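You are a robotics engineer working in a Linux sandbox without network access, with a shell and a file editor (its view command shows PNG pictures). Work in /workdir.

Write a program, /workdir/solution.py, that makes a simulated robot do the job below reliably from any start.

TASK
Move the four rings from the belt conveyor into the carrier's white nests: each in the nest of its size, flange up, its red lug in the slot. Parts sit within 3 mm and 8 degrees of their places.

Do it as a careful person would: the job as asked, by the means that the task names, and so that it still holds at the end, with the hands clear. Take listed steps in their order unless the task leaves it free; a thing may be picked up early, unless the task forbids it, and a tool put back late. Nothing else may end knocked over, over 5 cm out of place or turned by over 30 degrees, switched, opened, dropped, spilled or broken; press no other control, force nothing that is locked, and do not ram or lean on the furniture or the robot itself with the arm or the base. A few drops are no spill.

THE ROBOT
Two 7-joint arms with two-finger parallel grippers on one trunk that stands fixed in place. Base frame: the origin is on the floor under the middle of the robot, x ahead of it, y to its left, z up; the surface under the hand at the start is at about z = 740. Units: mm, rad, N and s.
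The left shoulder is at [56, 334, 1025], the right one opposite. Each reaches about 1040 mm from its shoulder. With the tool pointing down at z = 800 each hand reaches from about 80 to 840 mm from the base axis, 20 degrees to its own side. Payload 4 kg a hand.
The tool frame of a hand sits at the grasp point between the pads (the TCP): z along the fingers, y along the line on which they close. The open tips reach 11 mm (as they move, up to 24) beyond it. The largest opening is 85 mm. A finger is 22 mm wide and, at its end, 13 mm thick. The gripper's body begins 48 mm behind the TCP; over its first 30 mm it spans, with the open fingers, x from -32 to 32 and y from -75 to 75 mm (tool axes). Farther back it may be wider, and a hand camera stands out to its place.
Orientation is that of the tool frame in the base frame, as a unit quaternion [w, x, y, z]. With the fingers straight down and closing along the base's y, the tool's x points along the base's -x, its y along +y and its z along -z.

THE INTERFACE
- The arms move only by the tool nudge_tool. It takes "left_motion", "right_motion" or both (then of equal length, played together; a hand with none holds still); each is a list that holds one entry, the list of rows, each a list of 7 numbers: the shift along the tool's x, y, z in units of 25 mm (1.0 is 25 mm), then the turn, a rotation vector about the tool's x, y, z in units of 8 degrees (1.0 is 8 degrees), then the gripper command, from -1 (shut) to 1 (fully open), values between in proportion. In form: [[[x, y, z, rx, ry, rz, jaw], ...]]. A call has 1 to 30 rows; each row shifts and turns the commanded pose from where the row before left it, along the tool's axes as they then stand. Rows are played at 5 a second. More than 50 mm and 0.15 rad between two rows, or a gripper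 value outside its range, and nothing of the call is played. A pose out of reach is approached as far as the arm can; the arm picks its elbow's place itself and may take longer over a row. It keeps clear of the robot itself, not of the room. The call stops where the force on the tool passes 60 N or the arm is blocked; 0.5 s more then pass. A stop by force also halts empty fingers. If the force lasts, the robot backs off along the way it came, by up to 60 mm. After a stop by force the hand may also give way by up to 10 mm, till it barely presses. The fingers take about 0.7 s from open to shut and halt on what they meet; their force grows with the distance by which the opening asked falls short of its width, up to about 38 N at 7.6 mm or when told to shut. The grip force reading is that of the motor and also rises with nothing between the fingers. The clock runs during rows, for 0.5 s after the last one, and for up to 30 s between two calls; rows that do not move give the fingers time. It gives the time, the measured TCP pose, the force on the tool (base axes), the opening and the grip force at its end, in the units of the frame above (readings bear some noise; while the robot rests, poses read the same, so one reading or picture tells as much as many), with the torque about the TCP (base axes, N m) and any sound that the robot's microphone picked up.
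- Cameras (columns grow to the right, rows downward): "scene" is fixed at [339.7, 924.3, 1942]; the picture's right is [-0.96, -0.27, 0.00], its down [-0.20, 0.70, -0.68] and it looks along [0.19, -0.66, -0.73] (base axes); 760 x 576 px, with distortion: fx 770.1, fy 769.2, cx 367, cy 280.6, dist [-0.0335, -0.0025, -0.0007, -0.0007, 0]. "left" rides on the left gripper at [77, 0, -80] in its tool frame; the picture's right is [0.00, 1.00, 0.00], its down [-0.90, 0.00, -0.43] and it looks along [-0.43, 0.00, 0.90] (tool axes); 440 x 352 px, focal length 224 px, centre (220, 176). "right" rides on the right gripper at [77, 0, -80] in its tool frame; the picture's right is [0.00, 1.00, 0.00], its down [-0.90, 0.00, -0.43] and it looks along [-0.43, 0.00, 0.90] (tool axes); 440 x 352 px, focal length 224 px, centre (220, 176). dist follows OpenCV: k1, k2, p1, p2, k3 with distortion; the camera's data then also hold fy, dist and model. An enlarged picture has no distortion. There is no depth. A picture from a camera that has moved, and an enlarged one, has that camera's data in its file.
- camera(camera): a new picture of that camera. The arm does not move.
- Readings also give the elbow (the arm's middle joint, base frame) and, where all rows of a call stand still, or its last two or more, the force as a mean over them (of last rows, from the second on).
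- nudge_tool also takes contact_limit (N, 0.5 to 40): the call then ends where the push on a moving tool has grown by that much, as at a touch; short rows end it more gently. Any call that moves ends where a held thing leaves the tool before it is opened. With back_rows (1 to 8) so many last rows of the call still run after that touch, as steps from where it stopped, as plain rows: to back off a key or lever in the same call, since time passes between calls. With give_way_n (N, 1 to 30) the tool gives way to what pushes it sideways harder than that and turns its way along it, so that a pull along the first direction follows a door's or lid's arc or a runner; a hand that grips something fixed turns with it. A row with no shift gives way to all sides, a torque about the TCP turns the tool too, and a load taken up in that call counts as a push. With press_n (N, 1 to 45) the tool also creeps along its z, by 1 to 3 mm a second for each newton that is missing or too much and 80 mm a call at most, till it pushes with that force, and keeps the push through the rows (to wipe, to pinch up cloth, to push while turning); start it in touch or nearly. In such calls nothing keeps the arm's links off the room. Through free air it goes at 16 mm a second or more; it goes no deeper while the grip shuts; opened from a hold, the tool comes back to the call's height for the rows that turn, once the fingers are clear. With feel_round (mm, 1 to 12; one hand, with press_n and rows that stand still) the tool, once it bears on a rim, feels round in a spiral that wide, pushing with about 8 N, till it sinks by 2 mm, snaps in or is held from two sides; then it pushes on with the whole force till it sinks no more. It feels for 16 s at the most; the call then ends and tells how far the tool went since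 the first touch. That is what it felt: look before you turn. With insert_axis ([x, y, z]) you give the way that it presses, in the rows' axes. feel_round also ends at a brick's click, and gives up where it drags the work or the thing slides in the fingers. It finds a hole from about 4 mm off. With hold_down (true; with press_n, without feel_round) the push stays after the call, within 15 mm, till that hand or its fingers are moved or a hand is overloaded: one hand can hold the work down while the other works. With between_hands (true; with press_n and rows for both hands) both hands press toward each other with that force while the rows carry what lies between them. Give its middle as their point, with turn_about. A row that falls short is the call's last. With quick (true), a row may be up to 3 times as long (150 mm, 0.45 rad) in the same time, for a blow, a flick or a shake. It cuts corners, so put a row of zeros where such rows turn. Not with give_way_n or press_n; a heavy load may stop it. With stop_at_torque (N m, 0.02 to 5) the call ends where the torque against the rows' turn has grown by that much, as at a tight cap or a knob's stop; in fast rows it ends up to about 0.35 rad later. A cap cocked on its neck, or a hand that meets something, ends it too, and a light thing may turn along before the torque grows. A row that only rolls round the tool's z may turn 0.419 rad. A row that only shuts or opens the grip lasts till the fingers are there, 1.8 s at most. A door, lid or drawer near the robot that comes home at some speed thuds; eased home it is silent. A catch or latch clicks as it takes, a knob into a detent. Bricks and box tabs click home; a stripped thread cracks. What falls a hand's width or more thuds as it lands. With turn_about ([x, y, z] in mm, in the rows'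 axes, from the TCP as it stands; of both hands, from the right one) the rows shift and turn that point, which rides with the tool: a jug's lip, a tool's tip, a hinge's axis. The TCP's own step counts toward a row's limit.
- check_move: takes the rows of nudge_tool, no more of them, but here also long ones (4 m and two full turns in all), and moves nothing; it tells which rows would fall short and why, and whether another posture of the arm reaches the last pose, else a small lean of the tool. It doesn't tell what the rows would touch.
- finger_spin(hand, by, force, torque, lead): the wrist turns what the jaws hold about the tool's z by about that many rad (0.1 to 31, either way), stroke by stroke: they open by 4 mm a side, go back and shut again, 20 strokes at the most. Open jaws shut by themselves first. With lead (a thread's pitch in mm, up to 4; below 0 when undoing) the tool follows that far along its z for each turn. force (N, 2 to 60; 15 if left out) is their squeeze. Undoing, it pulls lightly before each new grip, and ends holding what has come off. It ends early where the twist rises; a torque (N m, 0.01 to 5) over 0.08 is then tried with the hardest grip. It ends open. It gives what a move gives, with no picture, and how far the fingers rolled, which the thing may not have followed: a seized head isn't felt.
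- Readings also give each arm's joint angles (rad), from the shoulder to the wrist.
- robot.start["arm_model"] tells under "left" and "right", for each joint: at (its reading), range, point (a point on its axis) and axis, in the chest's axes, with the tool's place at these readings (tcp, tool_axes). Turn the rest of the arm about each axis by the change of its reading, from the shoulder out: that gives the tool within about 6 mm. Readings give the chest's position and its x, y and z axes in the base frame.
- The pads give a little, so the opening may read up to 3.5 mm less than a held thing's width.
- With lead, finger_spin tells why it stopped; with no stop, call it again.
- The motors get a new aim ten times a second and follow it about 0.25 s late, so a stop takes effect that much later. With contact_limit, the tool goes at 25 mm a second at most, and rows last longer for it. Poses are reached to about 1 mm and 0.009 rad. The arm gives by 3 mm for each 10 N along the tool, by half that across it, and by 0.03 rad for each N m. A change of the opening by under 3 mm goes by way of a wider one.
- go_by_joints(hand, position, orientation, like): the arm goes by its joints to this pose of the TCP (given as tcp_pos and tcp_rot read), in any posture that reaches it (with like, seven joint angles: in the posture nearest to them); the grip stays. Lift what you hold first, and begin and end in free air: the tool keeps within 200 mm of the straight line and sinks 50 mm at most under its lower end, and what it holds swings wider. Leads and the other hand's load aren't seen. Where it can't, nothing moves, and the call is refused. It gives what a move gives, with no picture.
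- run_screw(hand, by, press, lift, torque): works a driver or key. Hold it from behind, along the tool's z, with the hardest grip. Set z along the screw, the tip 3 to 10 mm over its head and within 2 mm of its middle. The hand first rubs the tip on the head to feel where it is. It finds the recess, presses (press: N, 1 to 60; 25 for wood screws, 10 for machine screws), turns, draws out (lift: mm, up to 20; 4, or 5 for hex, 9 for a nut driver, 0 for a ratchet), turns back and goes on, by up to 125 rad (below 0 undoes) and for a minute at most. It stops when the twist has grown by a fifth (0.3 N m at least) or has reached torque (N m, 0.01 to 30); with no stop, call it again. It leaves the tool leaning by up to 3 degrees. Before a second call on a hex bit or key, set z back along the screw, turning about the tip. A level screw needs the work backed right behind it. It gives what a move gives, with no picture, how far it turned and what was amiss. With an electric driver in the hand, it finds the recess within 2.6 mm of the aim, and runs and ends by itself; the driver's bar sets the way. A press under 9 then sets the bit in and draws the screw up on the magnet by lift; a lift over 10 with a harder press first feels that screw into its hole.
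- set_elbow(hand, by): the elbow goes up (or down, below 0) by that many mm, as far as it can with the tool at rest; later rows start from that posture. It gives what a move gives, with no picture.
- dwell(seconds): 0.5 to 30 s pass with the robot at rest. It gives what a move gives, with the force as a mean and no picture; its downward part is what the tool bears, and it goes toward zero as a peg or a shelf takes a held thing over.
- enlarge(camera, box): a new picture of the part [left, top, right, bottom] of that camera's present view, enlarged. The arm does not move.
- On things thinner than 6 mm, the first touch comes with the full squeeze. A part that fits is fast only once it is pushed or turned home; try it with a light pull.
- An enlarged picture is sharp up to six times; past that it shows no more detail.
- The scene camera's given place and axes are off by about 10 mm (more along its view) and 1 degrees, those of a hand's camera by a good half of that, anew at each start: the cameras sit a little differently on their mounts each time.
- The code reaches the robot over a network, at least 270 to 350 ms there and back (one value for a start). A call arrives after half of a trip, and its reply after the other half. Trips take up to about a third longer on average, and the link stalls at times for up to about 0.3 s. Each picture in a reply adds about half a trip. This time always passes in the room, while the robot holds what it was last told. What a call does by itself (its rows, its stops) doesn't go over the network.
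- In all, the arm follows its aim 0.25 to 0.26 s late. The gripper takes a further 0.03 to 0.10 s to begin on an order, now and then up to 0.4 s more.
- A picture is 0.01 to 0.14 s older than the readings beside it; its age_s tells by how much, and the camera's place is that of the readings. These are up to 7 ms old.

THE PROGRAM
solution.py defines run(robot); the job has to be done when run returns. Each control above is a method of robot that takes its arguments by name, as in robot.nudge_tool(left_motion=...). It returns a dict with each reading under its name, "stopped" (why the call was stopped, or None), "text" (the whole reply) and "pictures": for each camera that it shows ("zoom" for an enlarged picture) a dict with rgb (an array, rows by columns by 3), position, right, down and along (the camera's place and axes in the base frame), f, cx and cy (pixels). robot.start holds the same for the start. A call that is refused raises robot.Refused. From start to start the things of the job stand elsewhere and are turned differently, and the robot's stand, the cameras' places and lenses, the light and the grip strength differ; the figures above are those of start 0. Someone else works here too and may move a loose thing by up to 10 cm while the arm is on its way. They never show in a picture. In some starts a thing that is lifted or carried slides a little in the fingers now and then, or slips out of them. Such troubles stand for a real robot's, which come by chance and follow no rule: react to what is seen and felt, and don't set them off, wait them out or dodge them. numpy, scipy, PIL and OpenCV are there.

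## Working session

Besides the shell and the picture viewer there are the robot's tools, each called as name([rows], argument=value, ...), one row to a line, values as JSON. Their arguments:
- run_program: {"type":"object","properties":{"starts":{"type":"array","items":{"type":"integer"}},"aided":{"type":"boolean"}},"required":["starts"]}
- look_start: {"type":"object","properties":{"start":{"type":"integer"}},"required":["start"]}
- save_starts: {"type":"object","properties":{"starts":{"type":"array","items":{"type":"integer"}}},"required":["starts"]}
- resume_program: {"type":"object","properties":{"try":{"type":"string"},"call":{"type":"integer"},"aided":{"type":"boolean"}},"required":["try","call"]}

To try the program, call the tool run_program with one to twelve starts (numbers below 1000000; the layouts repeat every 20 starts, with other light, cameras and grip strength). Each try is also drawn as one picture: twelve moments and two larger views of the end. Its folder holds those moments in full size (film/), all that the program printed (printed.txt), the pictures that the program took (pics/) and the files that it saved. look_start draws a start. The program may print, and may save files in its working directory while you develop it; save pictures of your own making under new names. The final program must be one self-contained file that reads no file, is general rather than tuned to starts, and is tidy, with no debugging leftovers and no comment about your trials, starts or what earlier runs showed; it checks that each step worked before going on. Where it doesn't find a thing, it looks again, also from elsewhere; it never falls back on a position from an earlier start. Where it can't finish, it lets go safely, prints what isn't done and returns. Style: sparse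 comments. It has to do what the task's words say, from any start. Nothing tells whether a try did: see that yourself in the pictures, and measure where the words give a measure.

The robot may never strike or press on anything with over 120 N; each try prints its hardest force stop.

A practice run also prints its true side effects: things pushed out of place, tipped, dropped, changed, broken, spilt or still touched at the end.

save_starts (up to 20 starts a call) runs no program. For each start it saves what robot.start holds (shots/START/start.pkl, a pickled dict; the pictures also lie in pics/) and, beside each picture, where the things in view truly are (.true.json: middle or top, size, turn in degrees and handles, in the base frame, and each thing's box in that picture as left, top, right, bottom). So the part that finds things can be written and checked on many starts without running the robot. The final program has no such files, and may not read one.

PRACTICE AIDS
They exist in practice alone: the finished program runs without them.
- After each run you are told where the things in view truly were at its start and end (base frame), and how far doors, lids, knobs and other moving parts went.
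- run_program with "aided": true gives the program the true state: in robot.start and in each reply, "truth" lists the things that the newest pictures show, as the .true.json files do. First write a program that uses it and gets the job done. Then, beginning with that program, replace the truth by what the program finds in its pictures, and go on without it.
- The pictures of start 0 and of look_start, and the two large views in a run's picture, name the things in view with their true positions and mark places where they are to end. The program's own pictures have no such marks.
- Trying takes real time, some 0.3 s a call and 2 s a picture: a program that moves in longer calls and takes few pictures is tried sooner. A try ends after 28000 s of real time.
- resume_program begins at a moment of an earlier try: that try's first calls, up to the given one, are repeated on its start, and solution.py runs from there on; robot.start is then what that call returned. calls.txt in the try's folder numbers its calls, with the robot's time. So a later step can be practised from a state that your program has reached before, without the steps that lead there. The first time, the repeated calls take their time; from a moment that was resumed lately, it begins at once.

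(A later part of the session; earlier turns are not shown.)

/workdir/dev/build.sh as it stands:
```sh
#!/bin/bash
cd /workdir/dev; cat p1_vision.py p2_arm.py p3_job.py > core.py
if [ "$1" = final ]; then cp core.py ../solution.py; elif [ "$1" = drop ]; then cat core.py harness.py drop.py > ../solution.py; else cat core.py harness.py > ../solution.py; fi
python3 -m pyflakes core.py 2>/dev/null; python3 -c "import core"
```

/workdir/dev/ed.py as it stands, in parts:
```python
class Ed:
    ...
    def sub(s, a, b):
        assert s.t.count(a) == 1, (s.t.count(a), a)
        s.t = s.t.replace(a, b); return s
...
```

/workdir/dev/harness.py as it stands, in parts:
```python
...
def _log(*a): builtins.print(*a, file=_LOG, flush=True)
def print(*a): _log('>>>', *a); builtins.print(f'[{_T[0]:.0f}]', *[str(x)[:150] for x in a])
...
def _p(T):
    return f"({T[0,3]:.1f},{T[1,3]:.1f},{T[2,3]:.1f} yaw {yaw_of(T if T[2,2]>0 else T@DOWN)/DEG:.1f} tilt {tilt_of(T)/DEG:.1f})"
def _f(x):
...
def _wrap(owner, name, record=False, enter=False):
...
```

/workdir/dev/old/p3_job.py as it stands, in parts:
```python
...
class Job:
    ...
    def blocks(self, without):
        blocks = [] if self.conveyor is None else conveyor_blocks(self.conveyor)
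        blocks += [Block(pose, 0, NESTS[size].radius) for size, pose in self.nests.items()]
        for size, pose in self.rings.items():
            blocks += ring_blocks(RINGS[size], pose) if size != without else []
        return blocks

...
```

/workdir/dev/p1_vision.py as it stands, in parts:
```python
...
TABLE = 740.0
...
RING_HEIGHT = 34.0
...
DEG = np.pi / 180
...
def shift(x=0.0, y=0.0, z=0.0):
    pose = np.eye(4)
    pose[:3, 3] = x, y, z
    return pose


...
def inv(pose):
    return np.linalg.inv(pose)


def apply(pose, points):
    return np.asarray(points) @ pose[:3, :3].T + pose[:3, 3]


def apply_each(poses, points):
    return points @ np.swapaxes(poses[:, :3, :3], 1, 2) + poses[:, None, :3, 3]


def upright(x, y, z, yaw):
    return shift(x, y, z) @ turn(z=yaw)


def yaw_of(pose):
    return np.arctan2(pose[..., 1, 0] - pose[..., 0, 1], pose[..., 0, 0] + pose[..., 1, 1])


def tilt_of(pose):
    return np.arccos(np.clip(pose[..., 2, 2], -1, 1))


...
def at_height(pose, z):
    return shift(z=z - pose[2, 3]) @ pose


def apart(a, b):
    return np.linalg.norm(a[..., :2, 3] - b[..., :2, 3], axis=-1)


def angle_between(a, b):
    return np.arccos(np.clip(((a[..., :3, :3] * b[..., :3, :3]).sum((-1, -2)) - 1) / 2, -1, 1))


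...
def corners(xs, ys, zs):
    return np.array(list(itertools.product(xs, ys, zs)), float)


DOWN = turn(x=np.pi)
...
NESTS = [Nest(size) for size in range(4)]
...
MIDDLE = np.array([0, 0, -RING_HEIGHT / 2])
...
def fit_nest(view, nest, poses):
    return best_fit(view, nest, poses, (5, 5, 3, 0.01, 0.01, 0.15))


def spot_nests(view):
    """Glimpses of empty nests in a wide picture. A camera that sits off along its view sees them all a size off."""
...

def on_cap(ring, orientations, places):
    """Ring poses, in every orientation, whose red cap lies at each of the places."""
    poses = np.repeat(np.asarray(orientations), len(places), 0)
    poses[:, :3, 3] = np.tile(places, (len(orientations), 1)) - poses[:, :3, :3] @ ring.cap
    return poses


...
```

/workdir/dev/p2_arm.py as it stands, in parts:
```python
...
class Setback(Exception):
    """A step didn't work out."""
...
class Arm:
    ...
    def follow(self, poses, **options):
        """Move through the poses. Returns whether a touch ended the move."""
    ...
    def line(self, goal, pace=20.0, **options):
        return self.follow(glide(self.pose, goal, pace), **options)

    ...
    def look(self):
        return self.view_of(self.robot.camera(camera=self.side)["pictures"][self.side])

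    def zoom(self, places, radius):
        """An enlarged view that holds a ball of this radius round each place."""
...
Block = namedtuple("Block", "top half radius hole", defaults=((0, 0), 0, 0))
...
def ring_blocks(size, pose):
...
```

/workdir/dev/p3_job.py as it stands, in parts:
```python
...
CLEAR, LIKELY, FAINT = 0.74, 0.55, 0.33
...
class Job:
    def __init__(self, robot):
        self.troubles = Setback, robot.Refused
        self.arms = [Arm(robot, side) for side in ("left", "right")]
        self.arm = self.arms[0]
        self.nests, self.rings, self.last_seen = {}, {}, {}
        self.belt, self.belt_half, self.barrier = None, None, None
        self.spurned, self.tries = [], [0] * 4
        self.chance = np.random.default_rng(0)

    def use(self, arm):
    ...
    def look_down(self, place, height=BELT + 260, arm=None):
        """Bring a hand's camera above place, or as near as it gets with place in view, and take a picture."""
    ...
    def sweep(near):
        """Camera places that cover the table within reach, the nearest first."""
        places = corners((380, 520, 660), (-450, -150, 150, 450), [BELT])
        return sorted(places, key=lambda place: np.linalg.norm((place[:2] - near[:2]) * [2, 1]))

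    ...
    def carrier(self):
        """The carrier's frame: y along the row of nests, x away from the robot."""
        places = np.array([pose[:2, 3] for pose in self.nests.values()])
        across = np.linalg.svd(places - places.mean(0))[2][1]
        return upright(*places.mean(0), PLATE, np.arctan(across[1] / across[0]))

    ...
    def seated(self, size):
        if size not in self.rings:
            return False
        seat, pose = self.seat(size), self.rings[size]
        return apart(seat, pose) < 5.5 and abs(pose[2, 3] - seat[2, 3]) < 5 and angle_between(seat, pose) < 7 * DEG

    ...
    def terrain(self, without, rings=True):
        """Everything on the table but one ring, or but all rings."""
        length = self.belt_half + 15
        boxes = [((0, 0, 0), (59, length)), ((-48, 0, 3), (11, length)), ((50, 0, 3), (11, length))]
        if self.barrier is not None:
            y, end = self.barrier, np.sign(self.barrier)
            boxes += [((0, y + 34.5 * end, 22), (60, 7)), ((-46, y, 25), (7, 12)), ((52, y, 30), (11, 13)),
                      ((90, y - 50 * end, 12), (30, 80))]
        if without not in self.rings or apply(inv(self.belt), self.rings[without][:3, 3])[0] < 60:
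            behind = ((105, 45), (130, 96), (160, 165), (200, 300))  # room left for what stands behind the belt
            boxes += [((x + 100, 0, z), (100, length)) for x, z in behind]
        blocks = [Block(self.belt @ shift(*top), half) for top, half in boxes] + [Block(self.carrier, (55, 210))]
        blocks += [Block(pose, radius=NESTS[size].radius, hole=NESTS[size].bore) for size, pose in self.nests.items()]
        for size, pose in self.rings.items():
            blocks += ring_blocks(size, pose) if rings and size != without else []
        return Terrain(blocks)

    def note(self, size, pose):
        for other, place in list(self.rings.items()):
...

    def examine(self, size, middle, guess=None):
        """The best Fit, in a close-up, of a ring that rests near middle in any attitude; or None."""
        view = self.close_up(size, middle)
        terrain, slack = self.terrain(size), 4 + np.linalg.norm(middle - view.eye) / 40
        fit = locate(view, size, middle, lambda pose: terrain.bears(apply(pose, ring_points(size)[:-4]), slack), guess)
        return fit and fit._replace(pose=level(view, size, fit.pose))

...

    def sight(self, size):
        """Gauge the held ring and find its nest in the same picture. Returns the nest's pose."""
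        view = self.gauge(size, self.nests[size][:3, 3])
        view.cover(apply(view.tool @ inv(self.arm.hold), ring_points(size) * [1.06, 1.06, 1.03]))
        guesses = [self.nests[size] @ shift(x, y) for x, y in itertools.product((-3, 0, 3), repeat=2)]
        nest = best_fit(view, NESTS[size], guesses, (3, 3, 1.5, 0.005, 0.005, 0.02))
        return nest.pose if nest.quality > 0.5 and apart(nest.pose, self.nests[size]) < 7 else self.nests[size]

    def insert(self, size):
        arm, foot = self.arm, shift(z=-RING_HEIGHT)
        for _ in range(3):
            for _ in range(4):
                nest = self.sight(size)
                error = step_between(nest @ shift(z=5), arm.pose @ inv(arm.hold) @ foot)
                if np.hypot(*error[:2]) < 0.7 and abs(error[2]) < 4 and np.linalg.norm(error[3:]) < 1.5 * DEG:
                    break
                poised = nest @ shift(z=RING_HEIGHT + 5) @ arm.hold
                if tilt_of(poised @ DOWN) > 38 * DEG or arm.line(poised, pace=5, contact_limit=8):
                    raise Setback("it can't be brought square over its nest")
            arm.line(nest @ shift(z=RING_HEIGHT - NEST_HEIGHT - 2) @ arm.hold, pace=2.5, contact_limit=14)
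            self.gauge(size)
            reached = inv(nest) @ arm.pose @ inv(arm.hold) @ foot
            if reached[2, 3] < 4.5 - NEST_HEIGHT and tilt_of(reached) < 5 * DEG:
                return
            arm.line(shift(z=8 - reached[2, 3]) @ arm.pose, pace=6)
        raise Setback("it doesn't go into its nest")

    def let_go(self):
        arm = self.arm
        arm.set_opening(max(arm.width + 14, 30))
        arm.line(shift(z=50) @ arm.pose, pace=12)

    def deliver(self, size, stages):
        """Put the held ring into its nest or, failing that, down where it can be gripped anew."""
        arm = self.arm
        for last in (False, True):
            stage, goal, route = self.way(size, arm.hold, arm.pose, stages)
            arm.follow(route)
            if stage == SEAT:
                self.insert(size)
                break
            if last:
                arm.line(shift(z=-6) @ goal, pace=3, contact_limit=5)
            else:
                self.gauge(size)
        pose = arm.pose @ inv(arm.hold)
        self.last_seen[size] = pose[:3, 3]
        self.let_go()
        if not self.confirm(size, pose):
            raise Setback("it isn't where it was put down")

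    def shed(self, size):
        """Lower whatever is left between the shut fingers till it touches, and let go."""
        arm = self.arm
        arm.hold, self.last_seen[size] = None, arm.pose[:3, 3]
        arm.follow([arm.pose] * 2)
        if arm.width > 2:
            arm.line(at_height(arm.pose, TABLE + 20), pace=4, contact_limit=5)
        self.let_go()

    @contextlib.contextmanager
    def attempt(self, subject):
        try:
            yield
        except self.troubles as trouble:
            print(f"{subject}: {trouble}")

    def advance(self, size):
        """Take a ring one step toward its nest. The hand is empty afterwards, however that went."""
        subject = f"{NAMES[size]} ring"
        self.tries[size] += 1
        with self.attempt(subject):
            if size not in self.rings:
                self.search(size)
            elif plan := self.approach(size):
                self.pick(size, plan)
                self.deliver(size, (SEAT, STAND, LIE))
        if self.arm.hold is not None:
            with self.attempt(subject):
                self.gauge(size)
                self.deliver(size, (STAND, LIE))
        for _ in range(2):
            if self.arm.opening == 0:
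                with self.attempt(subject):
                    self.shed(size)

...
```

View /workdir/runs/031_start5045/film.png

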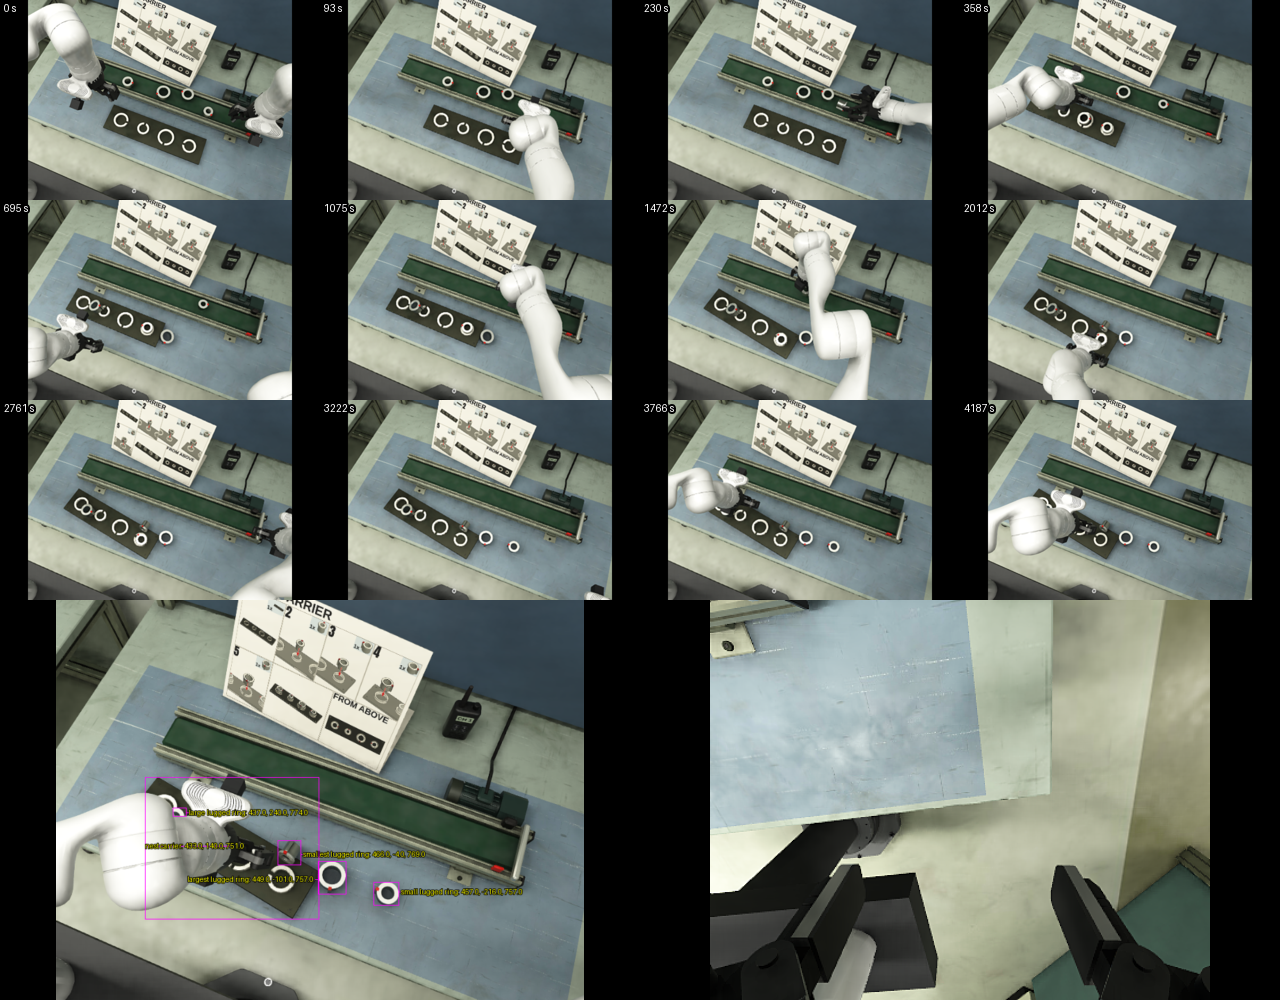

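```bash
cd /workdir/dev; cp p1_vision.py p1_vision_v5.py; cp p2_arm.py p2_arm_v5.py; cp p3_job.py p3_job_v5.py
cat > /tmp/e1.py <<'EOF'
import sys; sys.path.insert(0,'/workdir/dev')
from ed import Ed
with Ed('/workdir/dev/p1_vision.py') as e:
    e.sub('''def on_cap(ring, orientations, places):''', '''def move_between(old, new):
    """The level move that best takes the old poses to the new ones."""
    a, b = (apply_each(np.array(poses), corners((-20, 20), [0], [0])).reshape(-1, 3) for poses in (old, new))
    angle = np.angle(np.vdot(*((points - points.mean(0)) @ [1, 1j, 0] for points in (a, b))))
    return upright(*b.mean(0)[:2], 0, angle) @ shift(*-a.mean(0)[:2])


def on_cap(ring, orientations, places):''')
with Ed('/workdir/dev/p3_job.py') as e:
    e.sub('''        self.spurned, self.tries = [], [0] * 4
''', '''        self.spurned, self.tries = [], [0] * 4
        self.astray = False  # whether the carrier may have moved since it was last seen
''')
    e.sub('''apart(seat, pose) < 5.5 and''', '''apart(seat, pose) < 7 and''')
    e.sub('''        for size, pose in self.rings.items():
            blocks += ring_blocks(size, pose) if rings and size != without else []
''', '''        for size, pose in self.rings.items():
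            blocks += ring_blocks(size, pose) if rings and size != without else []
        if self.astray:
            blocks.append(Block(self.carrier @ shift(z=RING_HEIGHT), (155, 310)))
''')
    e.sub('''    def examine(self, size, middle, guess=None):''', '''    def empty_nests(self, view):
        """{size: pose} for the nests that show in a wide picture and hold up to a close look."""
        found = {}
        for glimpse, (size, nest) in itertools.product(spot_nests(view), enumerate(NESTS)):
            if abs(glimpse.midway - nest.midway) < 1.5 and angle_between(glimpse.pose, self.nests[size]) < 44 * DEG:
                fit = fit_nest(self.arm.zoom(glimpse.pose[:3, 3], 50), nest, [glimpse.pose])
                if fit.quality > CLEAR:
                    found[size] = fit.pose
        return found

    def follow_carrier(self):
        """Find the carrier again by its empty nests. If it has moved, so has all that lies on it."""
        self.astray, carrier = False, self.carrier
        for place in [carrier[:3, 3]] + self.sweep(carrier[:3, 3]):
            if seen := self.empty_nests(self.look_down(place)):
                break
        else:
            raise Setback("no empty nest is to be seen")
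        if all(apart(pose, self.nests[size]) < 2.5 and angle_between(pose, self.nests[size]) < 2 * DEG
               for size, pose in seen.items()):
            return
        move = move_between([self.nests[size] for size in seen], list(seen.values()))
        self.nests = {size: move @ pose for size, pose in self.nests.items()}
        for size, pose in self.rings.items():
            if (abs(apply(inv(carrier) @ pose, MIDDLE)[:2]) < (55, 210)).all():
                self.rings[size] = move @ pose

    def examine(self, size, middle, guess=None):''')
    e.sub('''        return nest.pose if nest.quality > 0.5 and apart(nest.pose, self.nests[size]) < 7 else self.nests[size]
''', '''        if nest.quality < FAINT or apart(nest.pose, self.nests[size]) > 6:
            raise self.doubt("its nest isn't where it was")
        return nest.pose if nest.quality > 0.5 else self.nests[size]
''')
    e.sub('''        raise Setback("it doesn't go into its nest")
''', '''        raise self.doubt("it doesn't go into its nest")
''')
    e.sub('''    def sight(self, size):''', '''    def doubt(self, why):
        """A Setback that calls for a new look at the carrier."""
        self.astray = True
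        return Setback(why)

    def sight(self, size):''')
    e.sub('''            arm.follow(route)
''', '''            if arm.follow(route, contact_limit=5):
                arm.line(shift(z=20) @ arm.pose, pace=6)
                raise self.doubt("it caught on something")
''')
    e.sub('''            arm.line(at_height(arm.pose, TABLE + 20), pace=4, contact_limit=5)
        self.let_go()
''', '''            arm.line(at_height(arm.pose, TABLE + 20), pace=4, contact_limit=5)
        else:
            arm.line(shift(z=15) @ arm.pose, pace=8)
        self.let_go()
''')
    e.sub('''                with self.attempt(subject):
                    self.shed(size)
''', '''                with self.attempt(subject):
                    self.shed(size)
        if self.astray:
            self.tries[size] += 2
            with self.attempt("carrier"):
                self.follow_carrier()
''')
EOF
python3 /tmp/e1.py
cat > shove.py <<'EOF'


# ---- practice only: misplace the carrier in the program's memory once, as if it had been moved
_rng2 = np.random.default_rng(int(time.time() * 1000) % 100000)
_when = [int(_rng2.integers(0, 4))]
_advance = Job.advance
def _shoving(self, size):
    if _when and sum(map(self.seated, range(4))) == _when[0]:
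        _when.pop()
        c = self.carrier
        d = _rng2.choice([6, 10, 20, 50, 100]); a = _rng2.uniform(0, 2 * np.pi)
        dx, dy = np.clip(d * np.cos(a), -100, 25), d * np.sin(a)
        move = c @ upright(dx, dy, 0, _rng2.uniform(-1, 1) * min(d / 4, 12) * DEG) @ inv(c)
        for s in [s for s in range(4) if self.seated(s)]: self.rings[s] = move @ self.rings[s]
        print('TEST SHOVE', size, round(dx), round(dy), round(yaw_of(move) / DEG, 1))
        _log('true nests', _f(self.nests))
        self.nests = {s: move @ p for s, p in self.nests.items()}
    r = _advance(self, size)
    _log('nests', _f(self.nests))
    return r
Job.advance = _shoving
EOF
cat >> harness.py <<'EOF'
_best_fit = best_fit
def best_fit(view, shape, guesses, spread, keep=3):
    r = _best_fit(view, shape, guesses, spread, keep)
    if isinstance(shape, Nest) and len(guesses) == 9: _log(f"NESTQ {r.quality:.2f} off {apart(r.pose, guesses[4]):.1f} size {NESTS.index(shape)} lean {tilt_of(view.tool @ DOWN)/DEG:.0f}")
    elif isinstance(shape, Nest) and view.f > 400: _log(f"NESTZ {r.quality:.2f} size {NESTS.index(shape)}", _p(r.pose))
    return r
for _n in ('follow_carrier', 'empty_nests'): _wrap(Job, _n)
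EOF
sed -i 's#elif \[ "$1" = drop \]; then cat core.py harness.py drop.py > ../solution.py;#elif [ -n "$1" ]; then cat core.py harness.py $1.py > ../solution.py;#' build.sh; cat build.sh; ./build.sh shove; tail -3 ../solution.py
```

```text
#!/bin/bash
cd /workdir/dev; cat p1_vision.py p2_arm.py p3_job.py > core.py
if [ "$1" = final ]; then cp core.py ../solution.py; elif [ -n "$1" ]; then cat core.py harness.py $1.py > ../solution.py; else cat core.py harness.py > ../solution.py; fi
python3 -m pyflakes core.py 2>/dev/null; python3 -c "import core"
    _log('nests', _f(self.nests))
    return r
Job.advance = _shoving
```

run_program(starts=[600,601,602,603,604,605,606,607], aided=true)

```text
start 600: the program ran to its end; ended at 485 s after 193 calls; force stops 0; side effects: none; picture: runs/036_start600/film.png
truly, at the start (base frame, mm): smallest lugged ring middle [657.0, -218.0, 817.0], turned 7.0 degrees; small lugged ring middle [687.0, 227.0, 817.0], turned 119.0 degrees; large lugged ring middle [677.0, 130.0, 817.0], turned -101.0 degrees; largest lugged ring middle [669.0, -19.0, 817.0], turned 110.0 degrees; nest carrier middle [505.0, -100.0, 751.0], turned -90.0 degrees
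truly, at the end (base frame, mm): smallest lugged ring middle [507.0, -50.0, 769.0], turned -1.0 degrees; small lugged ring middle [505.0, -248.0, 769.0], turned 91.0 degrees; large lugged ring middle [505.0, 49.0, 769.0], turned -90.0 degrees; largest lugged ring middle [503.0, -150.0, 769.0], turned 180.0 degrees; nest carrier middle [505.0, -100.0, 751.0], turned -90.0 degrees
[83] smallest ring: it slides in the fingers
[288] TEST SHOVE 3 10 99 -7.4
[337] largest ring: it caught on something
[394] largest ring: it slipped out of the fingers
[484] All four rings are in their nests.

start 601: the program ran to its end; ended at 590 s after 223 calls; force stops 0; side effects: none; picture: runs/036_start601/film.png
truly, at the start (base frame, mm): smallest lugged ring middle [558.0, 91.0, 817.0], turned -27.0 degrees; small lugged ring middle [556.0, 428.0, 817.0], turned 41.0 degrees; large lugged ring middle [559.0, -39.0, 817.0], turned -70.0 degrees; largest lugged ring middle [570.0, 191.0, 817.0], turned -91.0 degrees; nest carrier middle [405.0, 100.0, 751.0], turned -90.0 degrees; leaflet middle [764.0, 230.0, 873.0], turned -95.0 degrees
truly, at the end (base frame, mm): smallest lugged ring middle [407.0, 150.0, 769.0], turned -1.0 degrees; small lugged ring middle [406.0, -49.0, 769.0], turned 90.0 degrees; large lugged ring middle [405.0, 249.0, 769.0], turned -91.0 degrees; largest lugged ring middle [404.0, 51.0, 769.0], turned -180.0 degrees; nest carrier middle [405.0, 100.0, 751.0], turned -90.0 degrees
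[180] TEST SHOVE 2 25 -59 8.3
[228] large ring: it caught on something
[589] All four rings are in their nests.

start 602: the program ran to its end; ended at 406 s after 166 calls; force stops 0; side effects: none; picture: runs/036_start602/film.png
truly, at the start (base frame, mm): smallest lugged ring middle [630.0, -444.0, 817.0], turned 95.0 degrees; small lugged ring middle [606.0, 223.0, 817.0], turned -151.0 degrees; large lugged ring middle [632.0, -363.0, 817.0], turned 135.0 degrees; largest lugged ring middle [619.0, -166.0, 817.0], turned 27.0 degrees; nest carrier middle [455.0, -100.0, 751.0], turned -90.0 degrees; two-way radio middle [880.0, -300.0, 832.0], turned -80.0 degrees
truly, at the end (base frame, mm): smallest lugged ring middle [457.0, -49.0, 769.0], turned 0.0 degrees; small lugged ring middle [456.0, -249.0, 769.0], turned 90.0 degrees; large lugged ring middle [456.0, 48.0, 769.0], turned -90.0 degrees; largest lugged ring middle [453.0, -150.0, 769.0], turned 180.0 degrees; nest carrier middle [455.0, -100.0, 751.0], turned -90.0 degrees
[179] TEST SHOVE 2 9 4 -1.3
[231] large ring: its nest isn't where it was
[406] All four rings are in their nests.

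start 603: the program ran to its end; ended at 522 s after 200 calls; force stops 0; side effects: none; picture: runs/036_start603/film.png
truly, at the start (base frame, mm): smallest lugged ring middle [641.0, -349.0, 817.0], turned -155.0 degrees; small lugged ring middle [635.0, 217.0, 817.0], turned 154.0 degrees; large lugged ring middle [617.0, -160.0, 817.0], turned 84.0 degrees; largest lugged ring middle [617.0, 48.0, 817.0], turned 108.0 degrees; nest carrier middle [455.0, -50.0, 751.0], turned -90.0 degrees; leaflet middle [851.0, 193.0, 873.0], turned -94.0 degrees
truly, at the end (base frame, mm): smallest lugged ring middle [457.0, 0.0, 769.0], turned 0.0 degrees; small lugged ring middle [456.0, -199.0, 769.0], turned 90.0 degrees; large lugged ring middle [455.0, 100.0, 769.0], turned -90.0 degrees; largest lugged ring middle [454.0, -99.0, 769.0], turned 180.0 degrees; nest carrier middle [455.0, -50.0, 751.0], turned -90.0 degrees
[109] smallest ring: it slipped out of the fingers
[180] TEST SHOVE 1 -5 3 1.0
[295] large ring: it slipped out of the fingers
[342] large ring: its nest isn't where it was
[414] large ring: it slipped out of the fingers
[522] All four rings are in their nests.

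start 604: the program ran to its end; ended at 456 s after 185 calls; force stops 0; side effects: none; picture: runs/036_start604/film.png
truly, at the start (base frame, mm): smallest lugged ring middle [604.0, -167.0, 817.0], turned 145.0 degrees; small lugged ring middle [624.0, 288.0, 817.0], turned 52.0 degrees; large lugged ring middle [620.0, 103.0, 817.0], turned -150.0 degrees; largest lugged ring middle [613.0, 2.0, 817.0], turned 93.0 degrees; nest carrier middle [455.0, 0.0, 751.0], turned -90.0 degrees
truly, at the end (base frame, mm): smallest lugged ring middle [457.0, 50.0, 769.0], turned 0.0 degrees; small lugged ring middle [455.0, -149.0, 769.0], turned 90.0 degrees; large lugged ring middle [455.0, 148.0, 769.0], turned -90.0 degrees; largest lugged ring middle [453.0, -50.0, 769.0], turned 180.0 degrees; nest carrier middle [455.0, 0.0, 751.0], turned -90.0 degrees
[156] small ring: it slipped out of the fingers
[251] TEST SHOVE 2 -5 -9 -1.7
[282] large ring: its nest isn't where it was
[456] All four rings are in their nests.

start 605: the program ran to its end; ended at 387 s after 159 calls; force stops 0; side effects: none; picture: runs/036_start605/film.png
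truly, at the start (base frame, mm): smallest lugged ring middle [596.0, -224.0, 817.0], turned -125.0 degrees; small lugged ring middle [600.0, 125.0, 817.0], turned -87.0 degrees; large lugged ring middle [637.0, -122.0, 817.0], turned 86.0 degrees; largest lugged ring middle [609.0, -27.0, 817.0], turned 129.0 degrees; nest carrier middle [455.0, -50.0, 751.0], turned -90.0 degrees
truly, at the end (base frame, mm): smallest lugged ring middle [457.0, 0.0, 769.0], turned 0.0 degrees; small lugged ring middle [455.0, -198.0, 769.0], turned 90.0 degrees; large lugged ring middle [455.0, 98.0, 769.0], turned -90.0 degrees; largest lugged ring middle [454.0, -99.0, 769.0], turned 180.0 degrees; nest carrier middle [455.0, -50.0, 751.0], turned -90.0 degrees
[213] TEST SHOVE 3 -99 14 11.5
[254] largest ring: its nest isn't where it was
[387] All four rings are in their nests.

start 606: the program ran to its end; ended at 400 s after 163 calls; force stops 0; side effects: none; picture: runs/036_start606/film.png
truly, at the start (base frame, mm): smallest lugged ring middle [598.0, -184.0, 817.0], turned 78.0 degrees; small lugged ring middle [610.0, 260.0, 817.0], turned 23.0 degrees; large lugged ring middle [614.0, -295.0, 817.0], turned 135.0 degrees; largest lugged ring middle [625.0, 33.0, 817.0], turned -57.0 degrees; nest carrier middle [455.0, 50.0, 751.0], turned -90.0 degrees; leaflet middle [904.0, 240.0, 873.0], turned -90.0 degrees
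truly, at the end (base frame, mm): smallest lugged ring middle [457.0, 101.0, 769.0], turned 0.0 degrees; small lugged ring middle [456.0, -99.0, 769.0], turned 90.0 degrees; large lugged ring middle [455.0, 199.0, 769.0], turned -90.0 degrees; largest lugged ring middle [453.0, 0.0, 769.0], turned 180.0 degrees; nest carrier middle [455.0, 50.0, 751.0], turned -90.0 degrees
[62] TEST SHOVE 0 1 10 0.4
[102] smallest ring: its nest isn't where it was
[400] All four rings are in their nests.

start 607: the program ran to its end; ended at 375 s after 169 calls; force stops 0; side effects: none; picture: runs/036_start607/film.png
truly, at the start (base frame, mm): smallest lugged ring middle [603.0, -66.0, 817.0], turned 141.0 degrees; small lugged ring middle [628.0, 277.0, 817.0], turned -100.0 degrees; large lugged ring middle [635.0, -194.0, 817.0], turned -132.0 degrees; largest lugged ring middle [614.0, 167.0, 817.0], turned -95.0 degrees; nest carrier middle [455.0, -50.0, 751.0], turned -90.0 degrees
truly, at the end (base frame, mm): smallest lugged ring middle [456.0, 0.0, 769.0], turned 0.0 degrees; small lugged ring middle [455.0, -199.0, 769.0], turned 90.0 degrees; large lugged ring middle [455.0, 98.0, 769.0], turned -90.0 degrees; largest lugged ring middle [454.0, -100.0, 769.0], turned -180.0 degrees; nest carrier middle [455.0, -50.0, 751.0], turned -90.0 degrees
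[60] TEST SHOVE 0 -4 -20 -0.9
[92] smallest ring: its nest isn't where it was
[374] All four rings are in their nests.
```

```bash
cd /workdir/runs; for r in 036_start60*; do echo == $r; grep -hE "NESTQ|NESTZ|>>>|^nests|true nests|follow_carrier" $r/log.txt | cut -c1-230 | awk '/^NESTQ/{printf "%s/%s/s%s ", $2,$4,$6; next} /^nests/{if($0!=last){print "\n" $0; last=$0}; next} {print "\n" $0}' | grep -v '^$'; done
```

```text
== 036_start600
>>> smallest ring: it slides in the fingers
nests {0:(505.3,-50.2,762.5 yaw -0.3 tilt 0.0), 1:(505.5,-249.8,762.5 yaw 90.6 tilt 0.0), 2:(505.2,49.8,762.5 yaw -90.2 tilt 0.0), 3:(505.3,-150.0,762.5 yaw -179.8 tilt 0.0)}
0.66/0.5/s0 0.58/0.4/s0 0.56/0.8/s0 0.69/1.2/s1 0.56/0.5/s1 0.58/0.2/s1 0.65/0.9/s2 0.53/0.7/s2 0.57/0.1/s2 
>>> TEST SHOVE 3 10 99 -7.4
true nests {0:(505.3,-50.2,762.5 yaw -0.3 tilt 0.0), 1:(505.5,-249.8,762.5 yaw 90.6 tilt 0.0), 2:(505.2,49.8,762.5 yaw -90.2 tilt 0.0), 3:(505.3,-150.0,762.5 yaw -179.8 tilt 0.0)}
>>> largest ring: it caught on something
NESTZ 0.95 size 3 (505.3,-149.6,762.0 yaw 179.9 tilt 0.1)
NESTZ 0.96 size 3 (505.6,-149.8,761.9 yaw 180.0 tilt 0.1)
[361] follow_carrier -> None (1.2s)
nests {0:(505.9,-49.9,762.5 yaw -0.5 tilt 0.0), 1:(505.3,-249.6,762.5 yaw 90.4 tilt 0.0), 2:(506.2,50.1,762.5 yaw -90.4 tilt 0.0), 3:(505.6,-149.8,762.5 yaw 180.0 tilt 0.0)}
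>>> largest ring: it slipped out of the fingers
0.59/0.9/s3 0.54/0.3/s3 0.54/0.2/s3 
>>> All four rings are in their nests.
== 036_start601
0.66/0.3/s0 0.60/0.3/s0 
nests {0:(404.8,149.6,762.5 yaw -0.0 tilt 0.0), 1:(403.9,-50.2,762.5 yaw 90.0 tilt 0.0), 2:(405.3,249.6,762.5 yaw -90.3 tilt 0.0), 3:(404.3,49.8,762.5 yaw 179.9 tilt 0.0)}
0.66/0.7/s1 0.63/0.4/s1 0.60/0.8/s1 0.60/1.2/s1 
>>> TEST SHOVE 2 25 -59 8.3
true nests {0:(404.8,149.6,762.5 yaw -0.0 tilt 0.0), 1:(403.9,-50.2,762.5 yaw 90.0 tilt 0.0), 2:(405.3,249.6,762.5 yaw -90.3 tilt 0.0), 3:(404.3,49.8,762.5 yaw 179.9 tilt 0.0)}
>>> large ring: it caught on something
NESTZ 0.95 size 2 (403.4,249.2,762.4 yaw -89.6 tilt 0.1)
NESTZ 0.95 size 2 (403.3,249.3,762.4 yaw -89.6 tilt 0.1)
NESTZ 0.93 size 3 (404.7,49.2,763.2 yaw -179.6 tilt 0.1)
[266] follow_carrier -> None (1.5s)
nests {0:(404.0,149.2,762.5 yaw 0.7 tilt 0.0), 1:(405.6,-50.6,762.5 yaw 90.7 tilt 0.0), 2:(403.3,249.2,762.5 yaw -89.6 tilt 0.0), 3:(404.7,49.4,762.5 yaw -179.5 tilt 0.0)}
0.66/2.5/s2 0.54/2.6/s2 0.63/0.6/s3 0.54/1.3/s3 0.51/1.0/s3 0.50/0.2/s3 
>>> All four rings are in their nests.
== 036_start602
0.67/0.7/s0 0.68/0.9/s0 
nests {0:(454.3,-50.4,762.5 yaw 0.6 tilt 0.0), 1:(455.9,-250.3,762.5 yaw 90.9 tilt 0.0), 2:(453.5,49.7,762.5 yaw -89.6 tilt 0.0), 3:(455.0,-150.4,762.5 yaw -179.7 tilt 0.0)}
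0.68/2.1/s1 0.55/1.8/s1 
>>> TEST SHOVE 2 9 4 -1.3
true nests {0:(454.3,-50.4,762.5 yaw 0.6 tilt 0.0), 1:(455.9,-250.3,762.5 yaw 90.9 tilt 0.0), 2:(453.5,49.7,762.5 yaw -89.6 tilt 0.0), 3:(455.0,-150.4,762.5 yaw -179.7 tilt 0.0)}
0.15/1.8/s2 
>>> large ring: its nest isn't where it was
NESTZ 0.96 size 3 (454.8,-150.3,763.3 yaw -179.5 tilt 0.6)
NESTZ 0.97 size 2 (453.2,49.8,762.8 yaw -89.7 tilt 0.1)
NESTZ 0.97 size 2 (453.0,49.7,763.0 yaw -89.7 tilt 0.1)
[256] follow_carrier -> None (1.4s)
nests {0:(454.0,-50.3,762.5 yaw 0.7 tilt 0.0), 1:(455.9,-250.2,762.5 yaw 91.0 tilt 0.0), 2:(453.0,49.7,762.5 yaw -89.5 tilt 0.0), 3:(454.8,-150.3,762.5 yaw -179.6 tilt 0.0)}
0.65/2.4/s2 0.60/2.2/s2 0.60/2.2/s2 0.54/1.8/s2 0.60/0.6/s3 0.49/0.5/s3 
>>> All four rings are in their nests.
== 036_start603
>>> smallest ring: it slipped out of the fingers
nests {0:(454.7,-0.6,762.5 yaw 0.2 tilt 0.0), 1:(455.0,-200.3,762.5 yaw 90.2 tilt 0.0), 2:(454.5,99.2,762.5 yaw -90.2 tilt 0.0), 3:(454.8,-100.4,762.5 yaw 179.9 tilt 0.0)}
0.67/0.8/s0 0.51/0.6/s0 
>>> TEST SHOVE 1 -5 3 1.0
true nests {0:(454.7,-0.6,762.5 yaw 0.2 tilt 0.0), 1:(455.0,-200.3,762.5 yaw 90.2 tilt 0.0), 2:(454.5,99.2,762.5 yaw -90.2 tilt 0.0), 3:(454.8,-100.4,762.5 yaw 179.9 tilt 0.0)}
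0.54/3.9/s1 0.50/4.2/s1 0.57/4.1/s1 
nests {0:(448.8,2.8,762.5 yaw 1.2 tilt 0.0), 1:(452.6,-196.9,762.5 yaw 91.2 tilt 0.0), 2:(446.9,102.6,762.5 yaw -89.2 tilt 0.0), 3:(450.7,-97.1,762.5 yaw -179.1 tilt 0.0)}
>>> large ring: it slipped out of the fingers
0.12/1.1/s2 
>>> large ring: its nest isn't where it was
NESTZ 0.97 size 3 (454.8,-99.5,761.6 yaw -179.7 tilt 0.4)
NESTZ 0.97 size 3 (454.9,-99.5,761.7 yaw -179.8 tilt 0.3)
NESTZ 0.98 size 2 (454.5,100.6,761.7 yaw -89.9 tilt 0.1)
[379] follow_carrier -> None (1.4s)
nests {0:(454.7,0.5,762.5 yaw 0.2 tilt 0.0), 1:(455.1,-199.2,762.5 yaw 90.2 tilt 0.0), 2:(454.5,100.4,762.5 yaw -90.2 tilt 0.0), 3:(454.9,-99.3,762.5 yaw 179.9 tilt 0.0)}
0.67/0.7/s2 
>>> large ring: it slipped out of the fingers
0.60/1.0/s3 0.46/1.3/s3 0.48/1.0/s3 
>>> All four rings are in their nests.
== 036_start604
0.66/1.1/s0 0.59/0.5/s0 0.59/0.8/s0 0.61/0.8/s0 
nests {0:(454.5,49.8,762.5 yaw 0.4 tilt 0.0), 1:(456.1,-150.1,762.5 yaw 90.5 tilt 0.0), 2:(453.7,149.9,762.5 yaw -89.7 tilt 0.0), 3:(455.3,-50.2,762.5 yaw -179.6 tilt 0.0)}
>>> small ring: it slipped out of the fingers
0.67/2.0/s1 0.53/1.7/s1 
>>> TEST SHOVE 2 -5 -9 -1.7
true nests {0:(454.5,49.8,762.5 yaw 0.4 tilt 0.0), 1:(456.1,-150.1,762.5 yaw 90.5 tilt 0.0), 2:(453.7,149.9,762.5 yaw -89.7 tilt 0.0), 3:(455.3,-50.2,762.5 yaw -179.6 tilt 0.0)}
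0.15/5.6/s2 
>>> large ring: its nest isn't where it was
NESTZ 0.95 size 3 (455.0,-51.2,764.4 yaw -179.5 tilt 0.6)
NESTZ 0.95 size 3 (455.1,-50.9,764.0 yaw -179.5 tilt 0.6)
NESTZ 0.98 size 2 (453.6,149.5,762.7 yaw -89.6 tilt 0.1)
NESTZ 0.98 size 2 (453.6,149.7,762.6 yaw -89.6 tilt 0.1)
[311] follow_carrier -> None (1.6s)
nests {0:(454.4,49.4,762.5 yaw 0.4 tilt 0.0), 1:(455.9,-150.5,762.5 yaw 90.5 tilt 0.0), 2:(453.6,149.4,762.5 yaw -89.7 tilt 0.0), 3:(455.1,-50.6,762.5 yaw -179.6 tilt 0.0)}
0.58/2.4/s2 0.56/2.7/s2 0.51/2.7/s2 0.63/0.8/s3 0.49/0.4/s3 0.54/0.3/s3 
>>> All four rings are in their nests.
== 036_start605
0.62/1.4/s0 0.58/0.8/s0 0.60/0.7/s0 
nests {0:(455.0,-0.4,762.5 yaw 1.5 tilt 0.0), 1:(455.6,-199.7,762.5 yaw 90.4 tilt 0.0), 2:(454.5,98.9,762.5 yaw -89.7 tilt 0.0), 3:(455.2,-100.0,762.5 yaw 179.7 tilt 0.0)}
0.63/0.7/s1 0.57/0.4/s1 0.67/1.9/s2 0.52/1.9/s2 
>>> TEST SHOVE 3 -99 14 11.5
true nests {0:(455.0,-0.4,762.5 yaw 1.5 tilt 0.0), 1:(455.6,-199.7,762.5 yaw 90.4 tilt 0.0), 2:(454.5,98.9,762.5 yaw -89.7 tilt 0.0), 3:(455.2,-100.0,762.5 yaw 179.7 tilt 0.0)}
0.00/4.2/s3 
>>> largest ring: its nest isn't where it was
NESTZ 0.96 size 3 (456.8,-98.0,762.0 yaw -179.7 tilt 0.2)
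NESTZ 0.96 size 3 (457.0,-98.0,762.2 yaw -179.7 tilt 0.1)
[285] follow_carrier -> None (1.4s)
nests {0:(455.6,1.6,762.5 yaw 2.1 tilt 0.0), 1:(458.4,-197.7,762.5 yaw 91.0 tilt 0.0), 2:(454.1,101.0,762.5 yaw -89.1 tilt 0.0), 3:(457.0,-98.0,762.5 yaw -179.7 tilt 0.0)}
0.65/2.5/s3 0.48/2.0/s3 0.63/2.7/s3 0.49/2.6/s3 0.55/3.6/s3 0.51/2.7/s3 
>>> All four rings are in their nests.
== 036_start606
>>> TEST SHOVE 0 1 10 0.4
true nests {0:(455.4,100.1,762.5 yaw -0.4 tilt 0.0), 1:(455.4,-99.7,762.5 yaw 90.2 tilt 0.0), 2:(455.4,200.2,762.5 yaw -90.4 tilt 0.0), 3:(455.3,0.2,762.5 yaw -179.9 tilt 0.0)}
0.19/4.5/s0 
>>> smallest ring: its nest isn't where it was
NESTZ 0.95 size 2 (453.8,199.2,761.9 yaw -89.6 tilt 0.1)
NESTZ 0.95 size 3 (455.3,-0.8,762.5 yaw -179.5 tilt 0.5)
NESTZ 0.95 size 3 (455.4,-0.7,762.5 yaw -179.5 tilt 0.5)
NESTZ 0.94 size 0 (454.8,99.2,762.4 yaw 0.5 tilt 0.3)
NESTZ 0.96 size 1 (456.2,-100.6,763.1 yaw 90.4 tilt 0.3)
[134] follow_carrier -> None (1.1s)
nests {0:(454.7,99.2,762.5 yaw 0.1 tilt 0.0), 1:(456.2,-100.6,762.5 yaw 90.7 tilt 0.0), 2:(453.9,199.3,762.5 yaw -89.9 tilt 0.0), 3:(455.4,-0.7,762.5 yaw -179.4 tilt 0.0)}
0.66/1.6/s0 0.61/1.8/s0 0.59/1.6/s0 0.66/0.2/s1 0.57/0.8/s1 0.61/0.8/s1 0.57/2.4/s2 0.53/1.8/s2 0.53/1.5/s2 0.65/0.8/s3 0.59/0.9/s3 0.54/0.5/s3 
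>>> All four rings are in their nests.
== 036_start607
>>> TEST SHOVE 0 -4 -20 -0.9
true nests {0:(454.9,-0.1,762.5 yaw 0.7 tilt 0.0), 1:(456.2,-200.0,762.5 yaw 90.6 tilt 0.0), 2:(454.2,99.8,762.5 yaw -89.7 tilt 0.0), 3:(455.5,-100.1,762.5 yaw -179.6 tilt 0.0)}
0.00/4.2/s0 
>>> smallest ring: its nest isn't where it was
NESTZ 0.98 size 2 (454.8,99.3,762.5 yaw -89.6 tilt 0.2)
NESTZ 0.99 size 1 (457.1,-200.8,762.6 yaw 90.5 tilt 0.2)
NESTZ 0.96 size 3 (456.5,-100.8,762.7 yaw -179.6 tilt 0.3)
NESTZ 0.96 size 3 (456.6,-100.8,762.8 yaw -179.6 tilt 0.2)
NESTZ 0.96 size 0 (456.0,-0.9,762.7 yaw 0.5 tilt 0.3)
NESTZ 0.96 size 0 (456.1,-0.9,762.9 yaw 0.5 tilt 0.2)
[116] follow_carrier -> None (1.9s)
nests {0:(455.8,-0.8,762.5 yaw 0.7 tilt 0.0), 1:(457.3,-200.7,762.5 yaw 90.6 tilt 0.0), 2:(455.0,99.1,762.5 yaw -89.6 tilt 0.0), 3:(456.5,-100.8,762.5 yaw -179.5 tilt 0.0)}
0.65/1.1/s0 0.62/0.4/s0 0.61/0.3/s0 0.65/1.4/s1 0.59/2.7/s1 0.55/2.2/s1 0.61/1.8/s2 0.52/0.9/s2 0.52/0.9/s2 0.51/1.0/s2 0.64/1.6/s3 0.53/2.1/s3 
>>> All four rings are in their nests.
```

```bash
cd /workdir/runs; grep -vE "^   #|locate|level|spot_|NEST" 036_start601/log.txt | sed -n '/^\[266\] follow/,$p' | cut -c1-200 | head -70
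```

```text
[266] follow_carrier -> None (1.5s)
[266] advance -> None (38.3s)
nests {0:(404.0,149.2,762.5 yaw 0.7 tilt 0.0), 1:(405.6,-50.6,762.5 yaw 90.7 tilt 0.0), 2:(403.3,249.2,762.5 yaw -89.6 tilt 0.0), 3:(404.7,49.4,762.5 yaw -179.5 tilt 0.0)}
[266] advance... ['2']
[266] plan -> left cost 0.0 w50.0 o66 hold(0.0,0.0,1.8 yaw 0.0 tilt 180.0) tool(570.3,88.2,835.8 yaw -79.9 tilt 180.0) (0.5s)
[274] confirm -> True (8.1s)
[274] plan -> left cost 0.0 w50.0 o66 hold(0.0,0.0,1.8 yaw 0.0 tilt 180.0) tool(568.5,87.1,835.8 yaw -79.8 tilt 180.0) (0.4s)
[274] way -> ((), (403.3,249.2,787.8 yaw -89.6 tilt 180.0), [19 items]) (0.1s)
[274] pick... ['2', 'left cost 0.0 w50.0 o66 hold(0.0,0.0,1.8 yaw 0.0 tilt 180.0) tool(568.5,87.1,835.8 yaw -79.8 tilt 180.0)']
[292] pick -> None (1.1s)
[292] deliver... ['2', '((), (0, 0.21), (1.47, 1.75))']
[292] way -> ((), (403.2,249.0,786.1 yaw -89.4 tilt 179.6), [18 items]) (0.1s)
[305] insert... ['2']
[305] sight -> (405.7,250.1,762.1 yaw -89.6 tilt 0.0) (0.7s)
[307] sight -> (405.8,250.1,762.9 yaw -89.6 tilt 0.0) (0.7s)
[311] insert -> None (1.9s)
[316] confirm -> True (0.6s)
[316] deliver -> None (2.7s)
[316] advance -> None (12.9s)
nests {0:(404.0,149.2,762.5 yaw 0.7 tilt 0.0), 1:(405.6,-50.6,762.5 yaw 90.7 tilt 0.0), 2:(403.3,249.2,762.5 yaw -89.6 tilt 0.0), 3:(404.7,49.4,762.5 yaw -179.5 tilt 0.0)}
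[316] advance... ['3']
[316] plan -> left cost 0.8 w56.0 o72 hold(-0.0,0.0,0.7 yaw 15.0 tilt 180.0) tool(570.5,192.4,834.7 yaw -75.3 tilt 180.0) (0.7s)
[320] confirm -> True (6.0s)
[320] plan -> left cost 0.8 w56.0 o72 hold(-0.0,0.0,0.7 yaw 15.0 tilt 180.0) tool(569.8,191.6,835.0 yaw -75.4 tilt 179.5) (0.2s)
[320] way -> ((), (404.7,49.4,786.7 yaw -164.5 tilt 180.0), [18 items]) (0.1s)
[320] pick... ['3', 'left cost 0.8 w56.0 o72 hold(-0.0,0.0,0.7 yaw 15.0 tilt 180.0) tool(569.8,191.6,835.0 yaw -75.4 tilt 179.5)']
[335] pick -> None (8.9s)
[335] deliver... ['3', '((), (0, 0.21), (1.47, 1.75))']
[335] way -> ((), (405.6,49.7,786.5 yaw -164.6 tilt 179.8), [17 items]) (0.1s)
[355] insert... ['3']
[355] sight -> (404.3,49.0,763.3 yaw -179.6 tilt 0.0) (0.7s)
[358] sight -> (404.6,50.7,763.7 yaw -179.6 tilt 0.0) (0.6s)
[360] sight -> (404.7,50.4,763.1 yaw -179.6 tilt 0.0) (0.7s)
[362] sight -> (404.7,49.4,762.5 yaw -179.5 tilt 0.0) (0.7s)
[367] insert -> None (11.1s)
[379] confirm -> True (0.7s)
[379] deliver -> None (12.0s)
[379] advance -> None (27.9s)
nests {0:(404.0,149.2,762.5 yaw 0.7 tilt 0.0), 1:(405.6,-50.6,762.5 yaw 90.7 tilt 0.0), 2:(403.3,249.2,762.5 yaw -89.6 tilt 0.0), 3:(404.7,49.4,762.5 yaw -179.5 tilt 0.0)}
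[391] confirm -> True (0.7s)
[391] confirm -> True (0.5s)
[401] confirm -> True (0.2s)
[401] confirm -> True (0.3s)
[401] check -> None (2.0s)
[401] advance... ['0']
[401] plan -> right cost 9.5 w38.0 o54 hold(1.1,-1.1,12.4 yaw -45.0 tilt 174.0) tool(405.7,151.7,795.2 yaw -46.5 tilt 170.4) (0.3s)
[413] confirm -> True (8.1s)
[413] advance -> None (8.4s)
nests {0:(404.0,149.2,762.5 yaw 0.7 tilt 0.0), 1:(405.6,-50.6,762.5 yaw 90.7 tilt 0.0), 2:(403.3,249.2,762.5 yaw -89.6 tilt 0.0), 3:(404.7,49.4,762.5 yaw -179.5 tilt 0.0)}
[426] confirm -> True (0.6s)
[426] confirm -> True (0.5s)
[436] confirm -> True (0.4s)
[436] confirm -> True (0.6s)
[436] check -> None (2.2s)
[436] advance... ['0']
[436] plan -> right cost 9.5 w38.0 o54 hold(1.1,-1.1,12.4 yaw -45.0 tilt 174.0) tool(405.6,151.4,793.7 yaw -46.6 tilt 170.4) (0.4s)
[447] confirm -> True (8.0s)
[447] advance -> None (8.4s)
nests {0:(404.0,149.2,762.5 yaw 0.7 tilt 0.0), 1:(405.6,-50.6,762.5 yaw 90.7 tilt 0.0), 2:(403.3,249.2,762.5 yaw -89.6 tilt 0.0), 3:(404.7,49.4,762.5 yaw -179.5 tilt 0.0)}
[460] confirm -> True (0.5s)
[460] confirm -> True (0.4s)
[471] confirm -> True (0.4s)
[471] confirm -> True (0.5s)
[471] check -> None (2.0s)
[471] advance... ['0']
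[471] plan -> right cost 9.5 w38.0 o54 hold(1.1,-1.1,12.4 yaw -45.0 tilt 174.0) tool(406.3,151.1,794.2 yaw -46.3 tilt 170.6) (0.4s)
[482] confirm -> True (8.2s)
[482] advance -> None (8.7s)
nests {0:(404.0,149.2,762.5 yaw 0.7 tilt 0.0), 1:(405.6,-50.6,762.5 yaw 90.7 tilt 0.0), 2:(403.3,249.2,762.5 yaw -89.6 tilt 0.0), 3:(404.7,49.4,762.5 yaw -179.5 tilt 0.0)}
[496] confirm -> True (0.6s)
```

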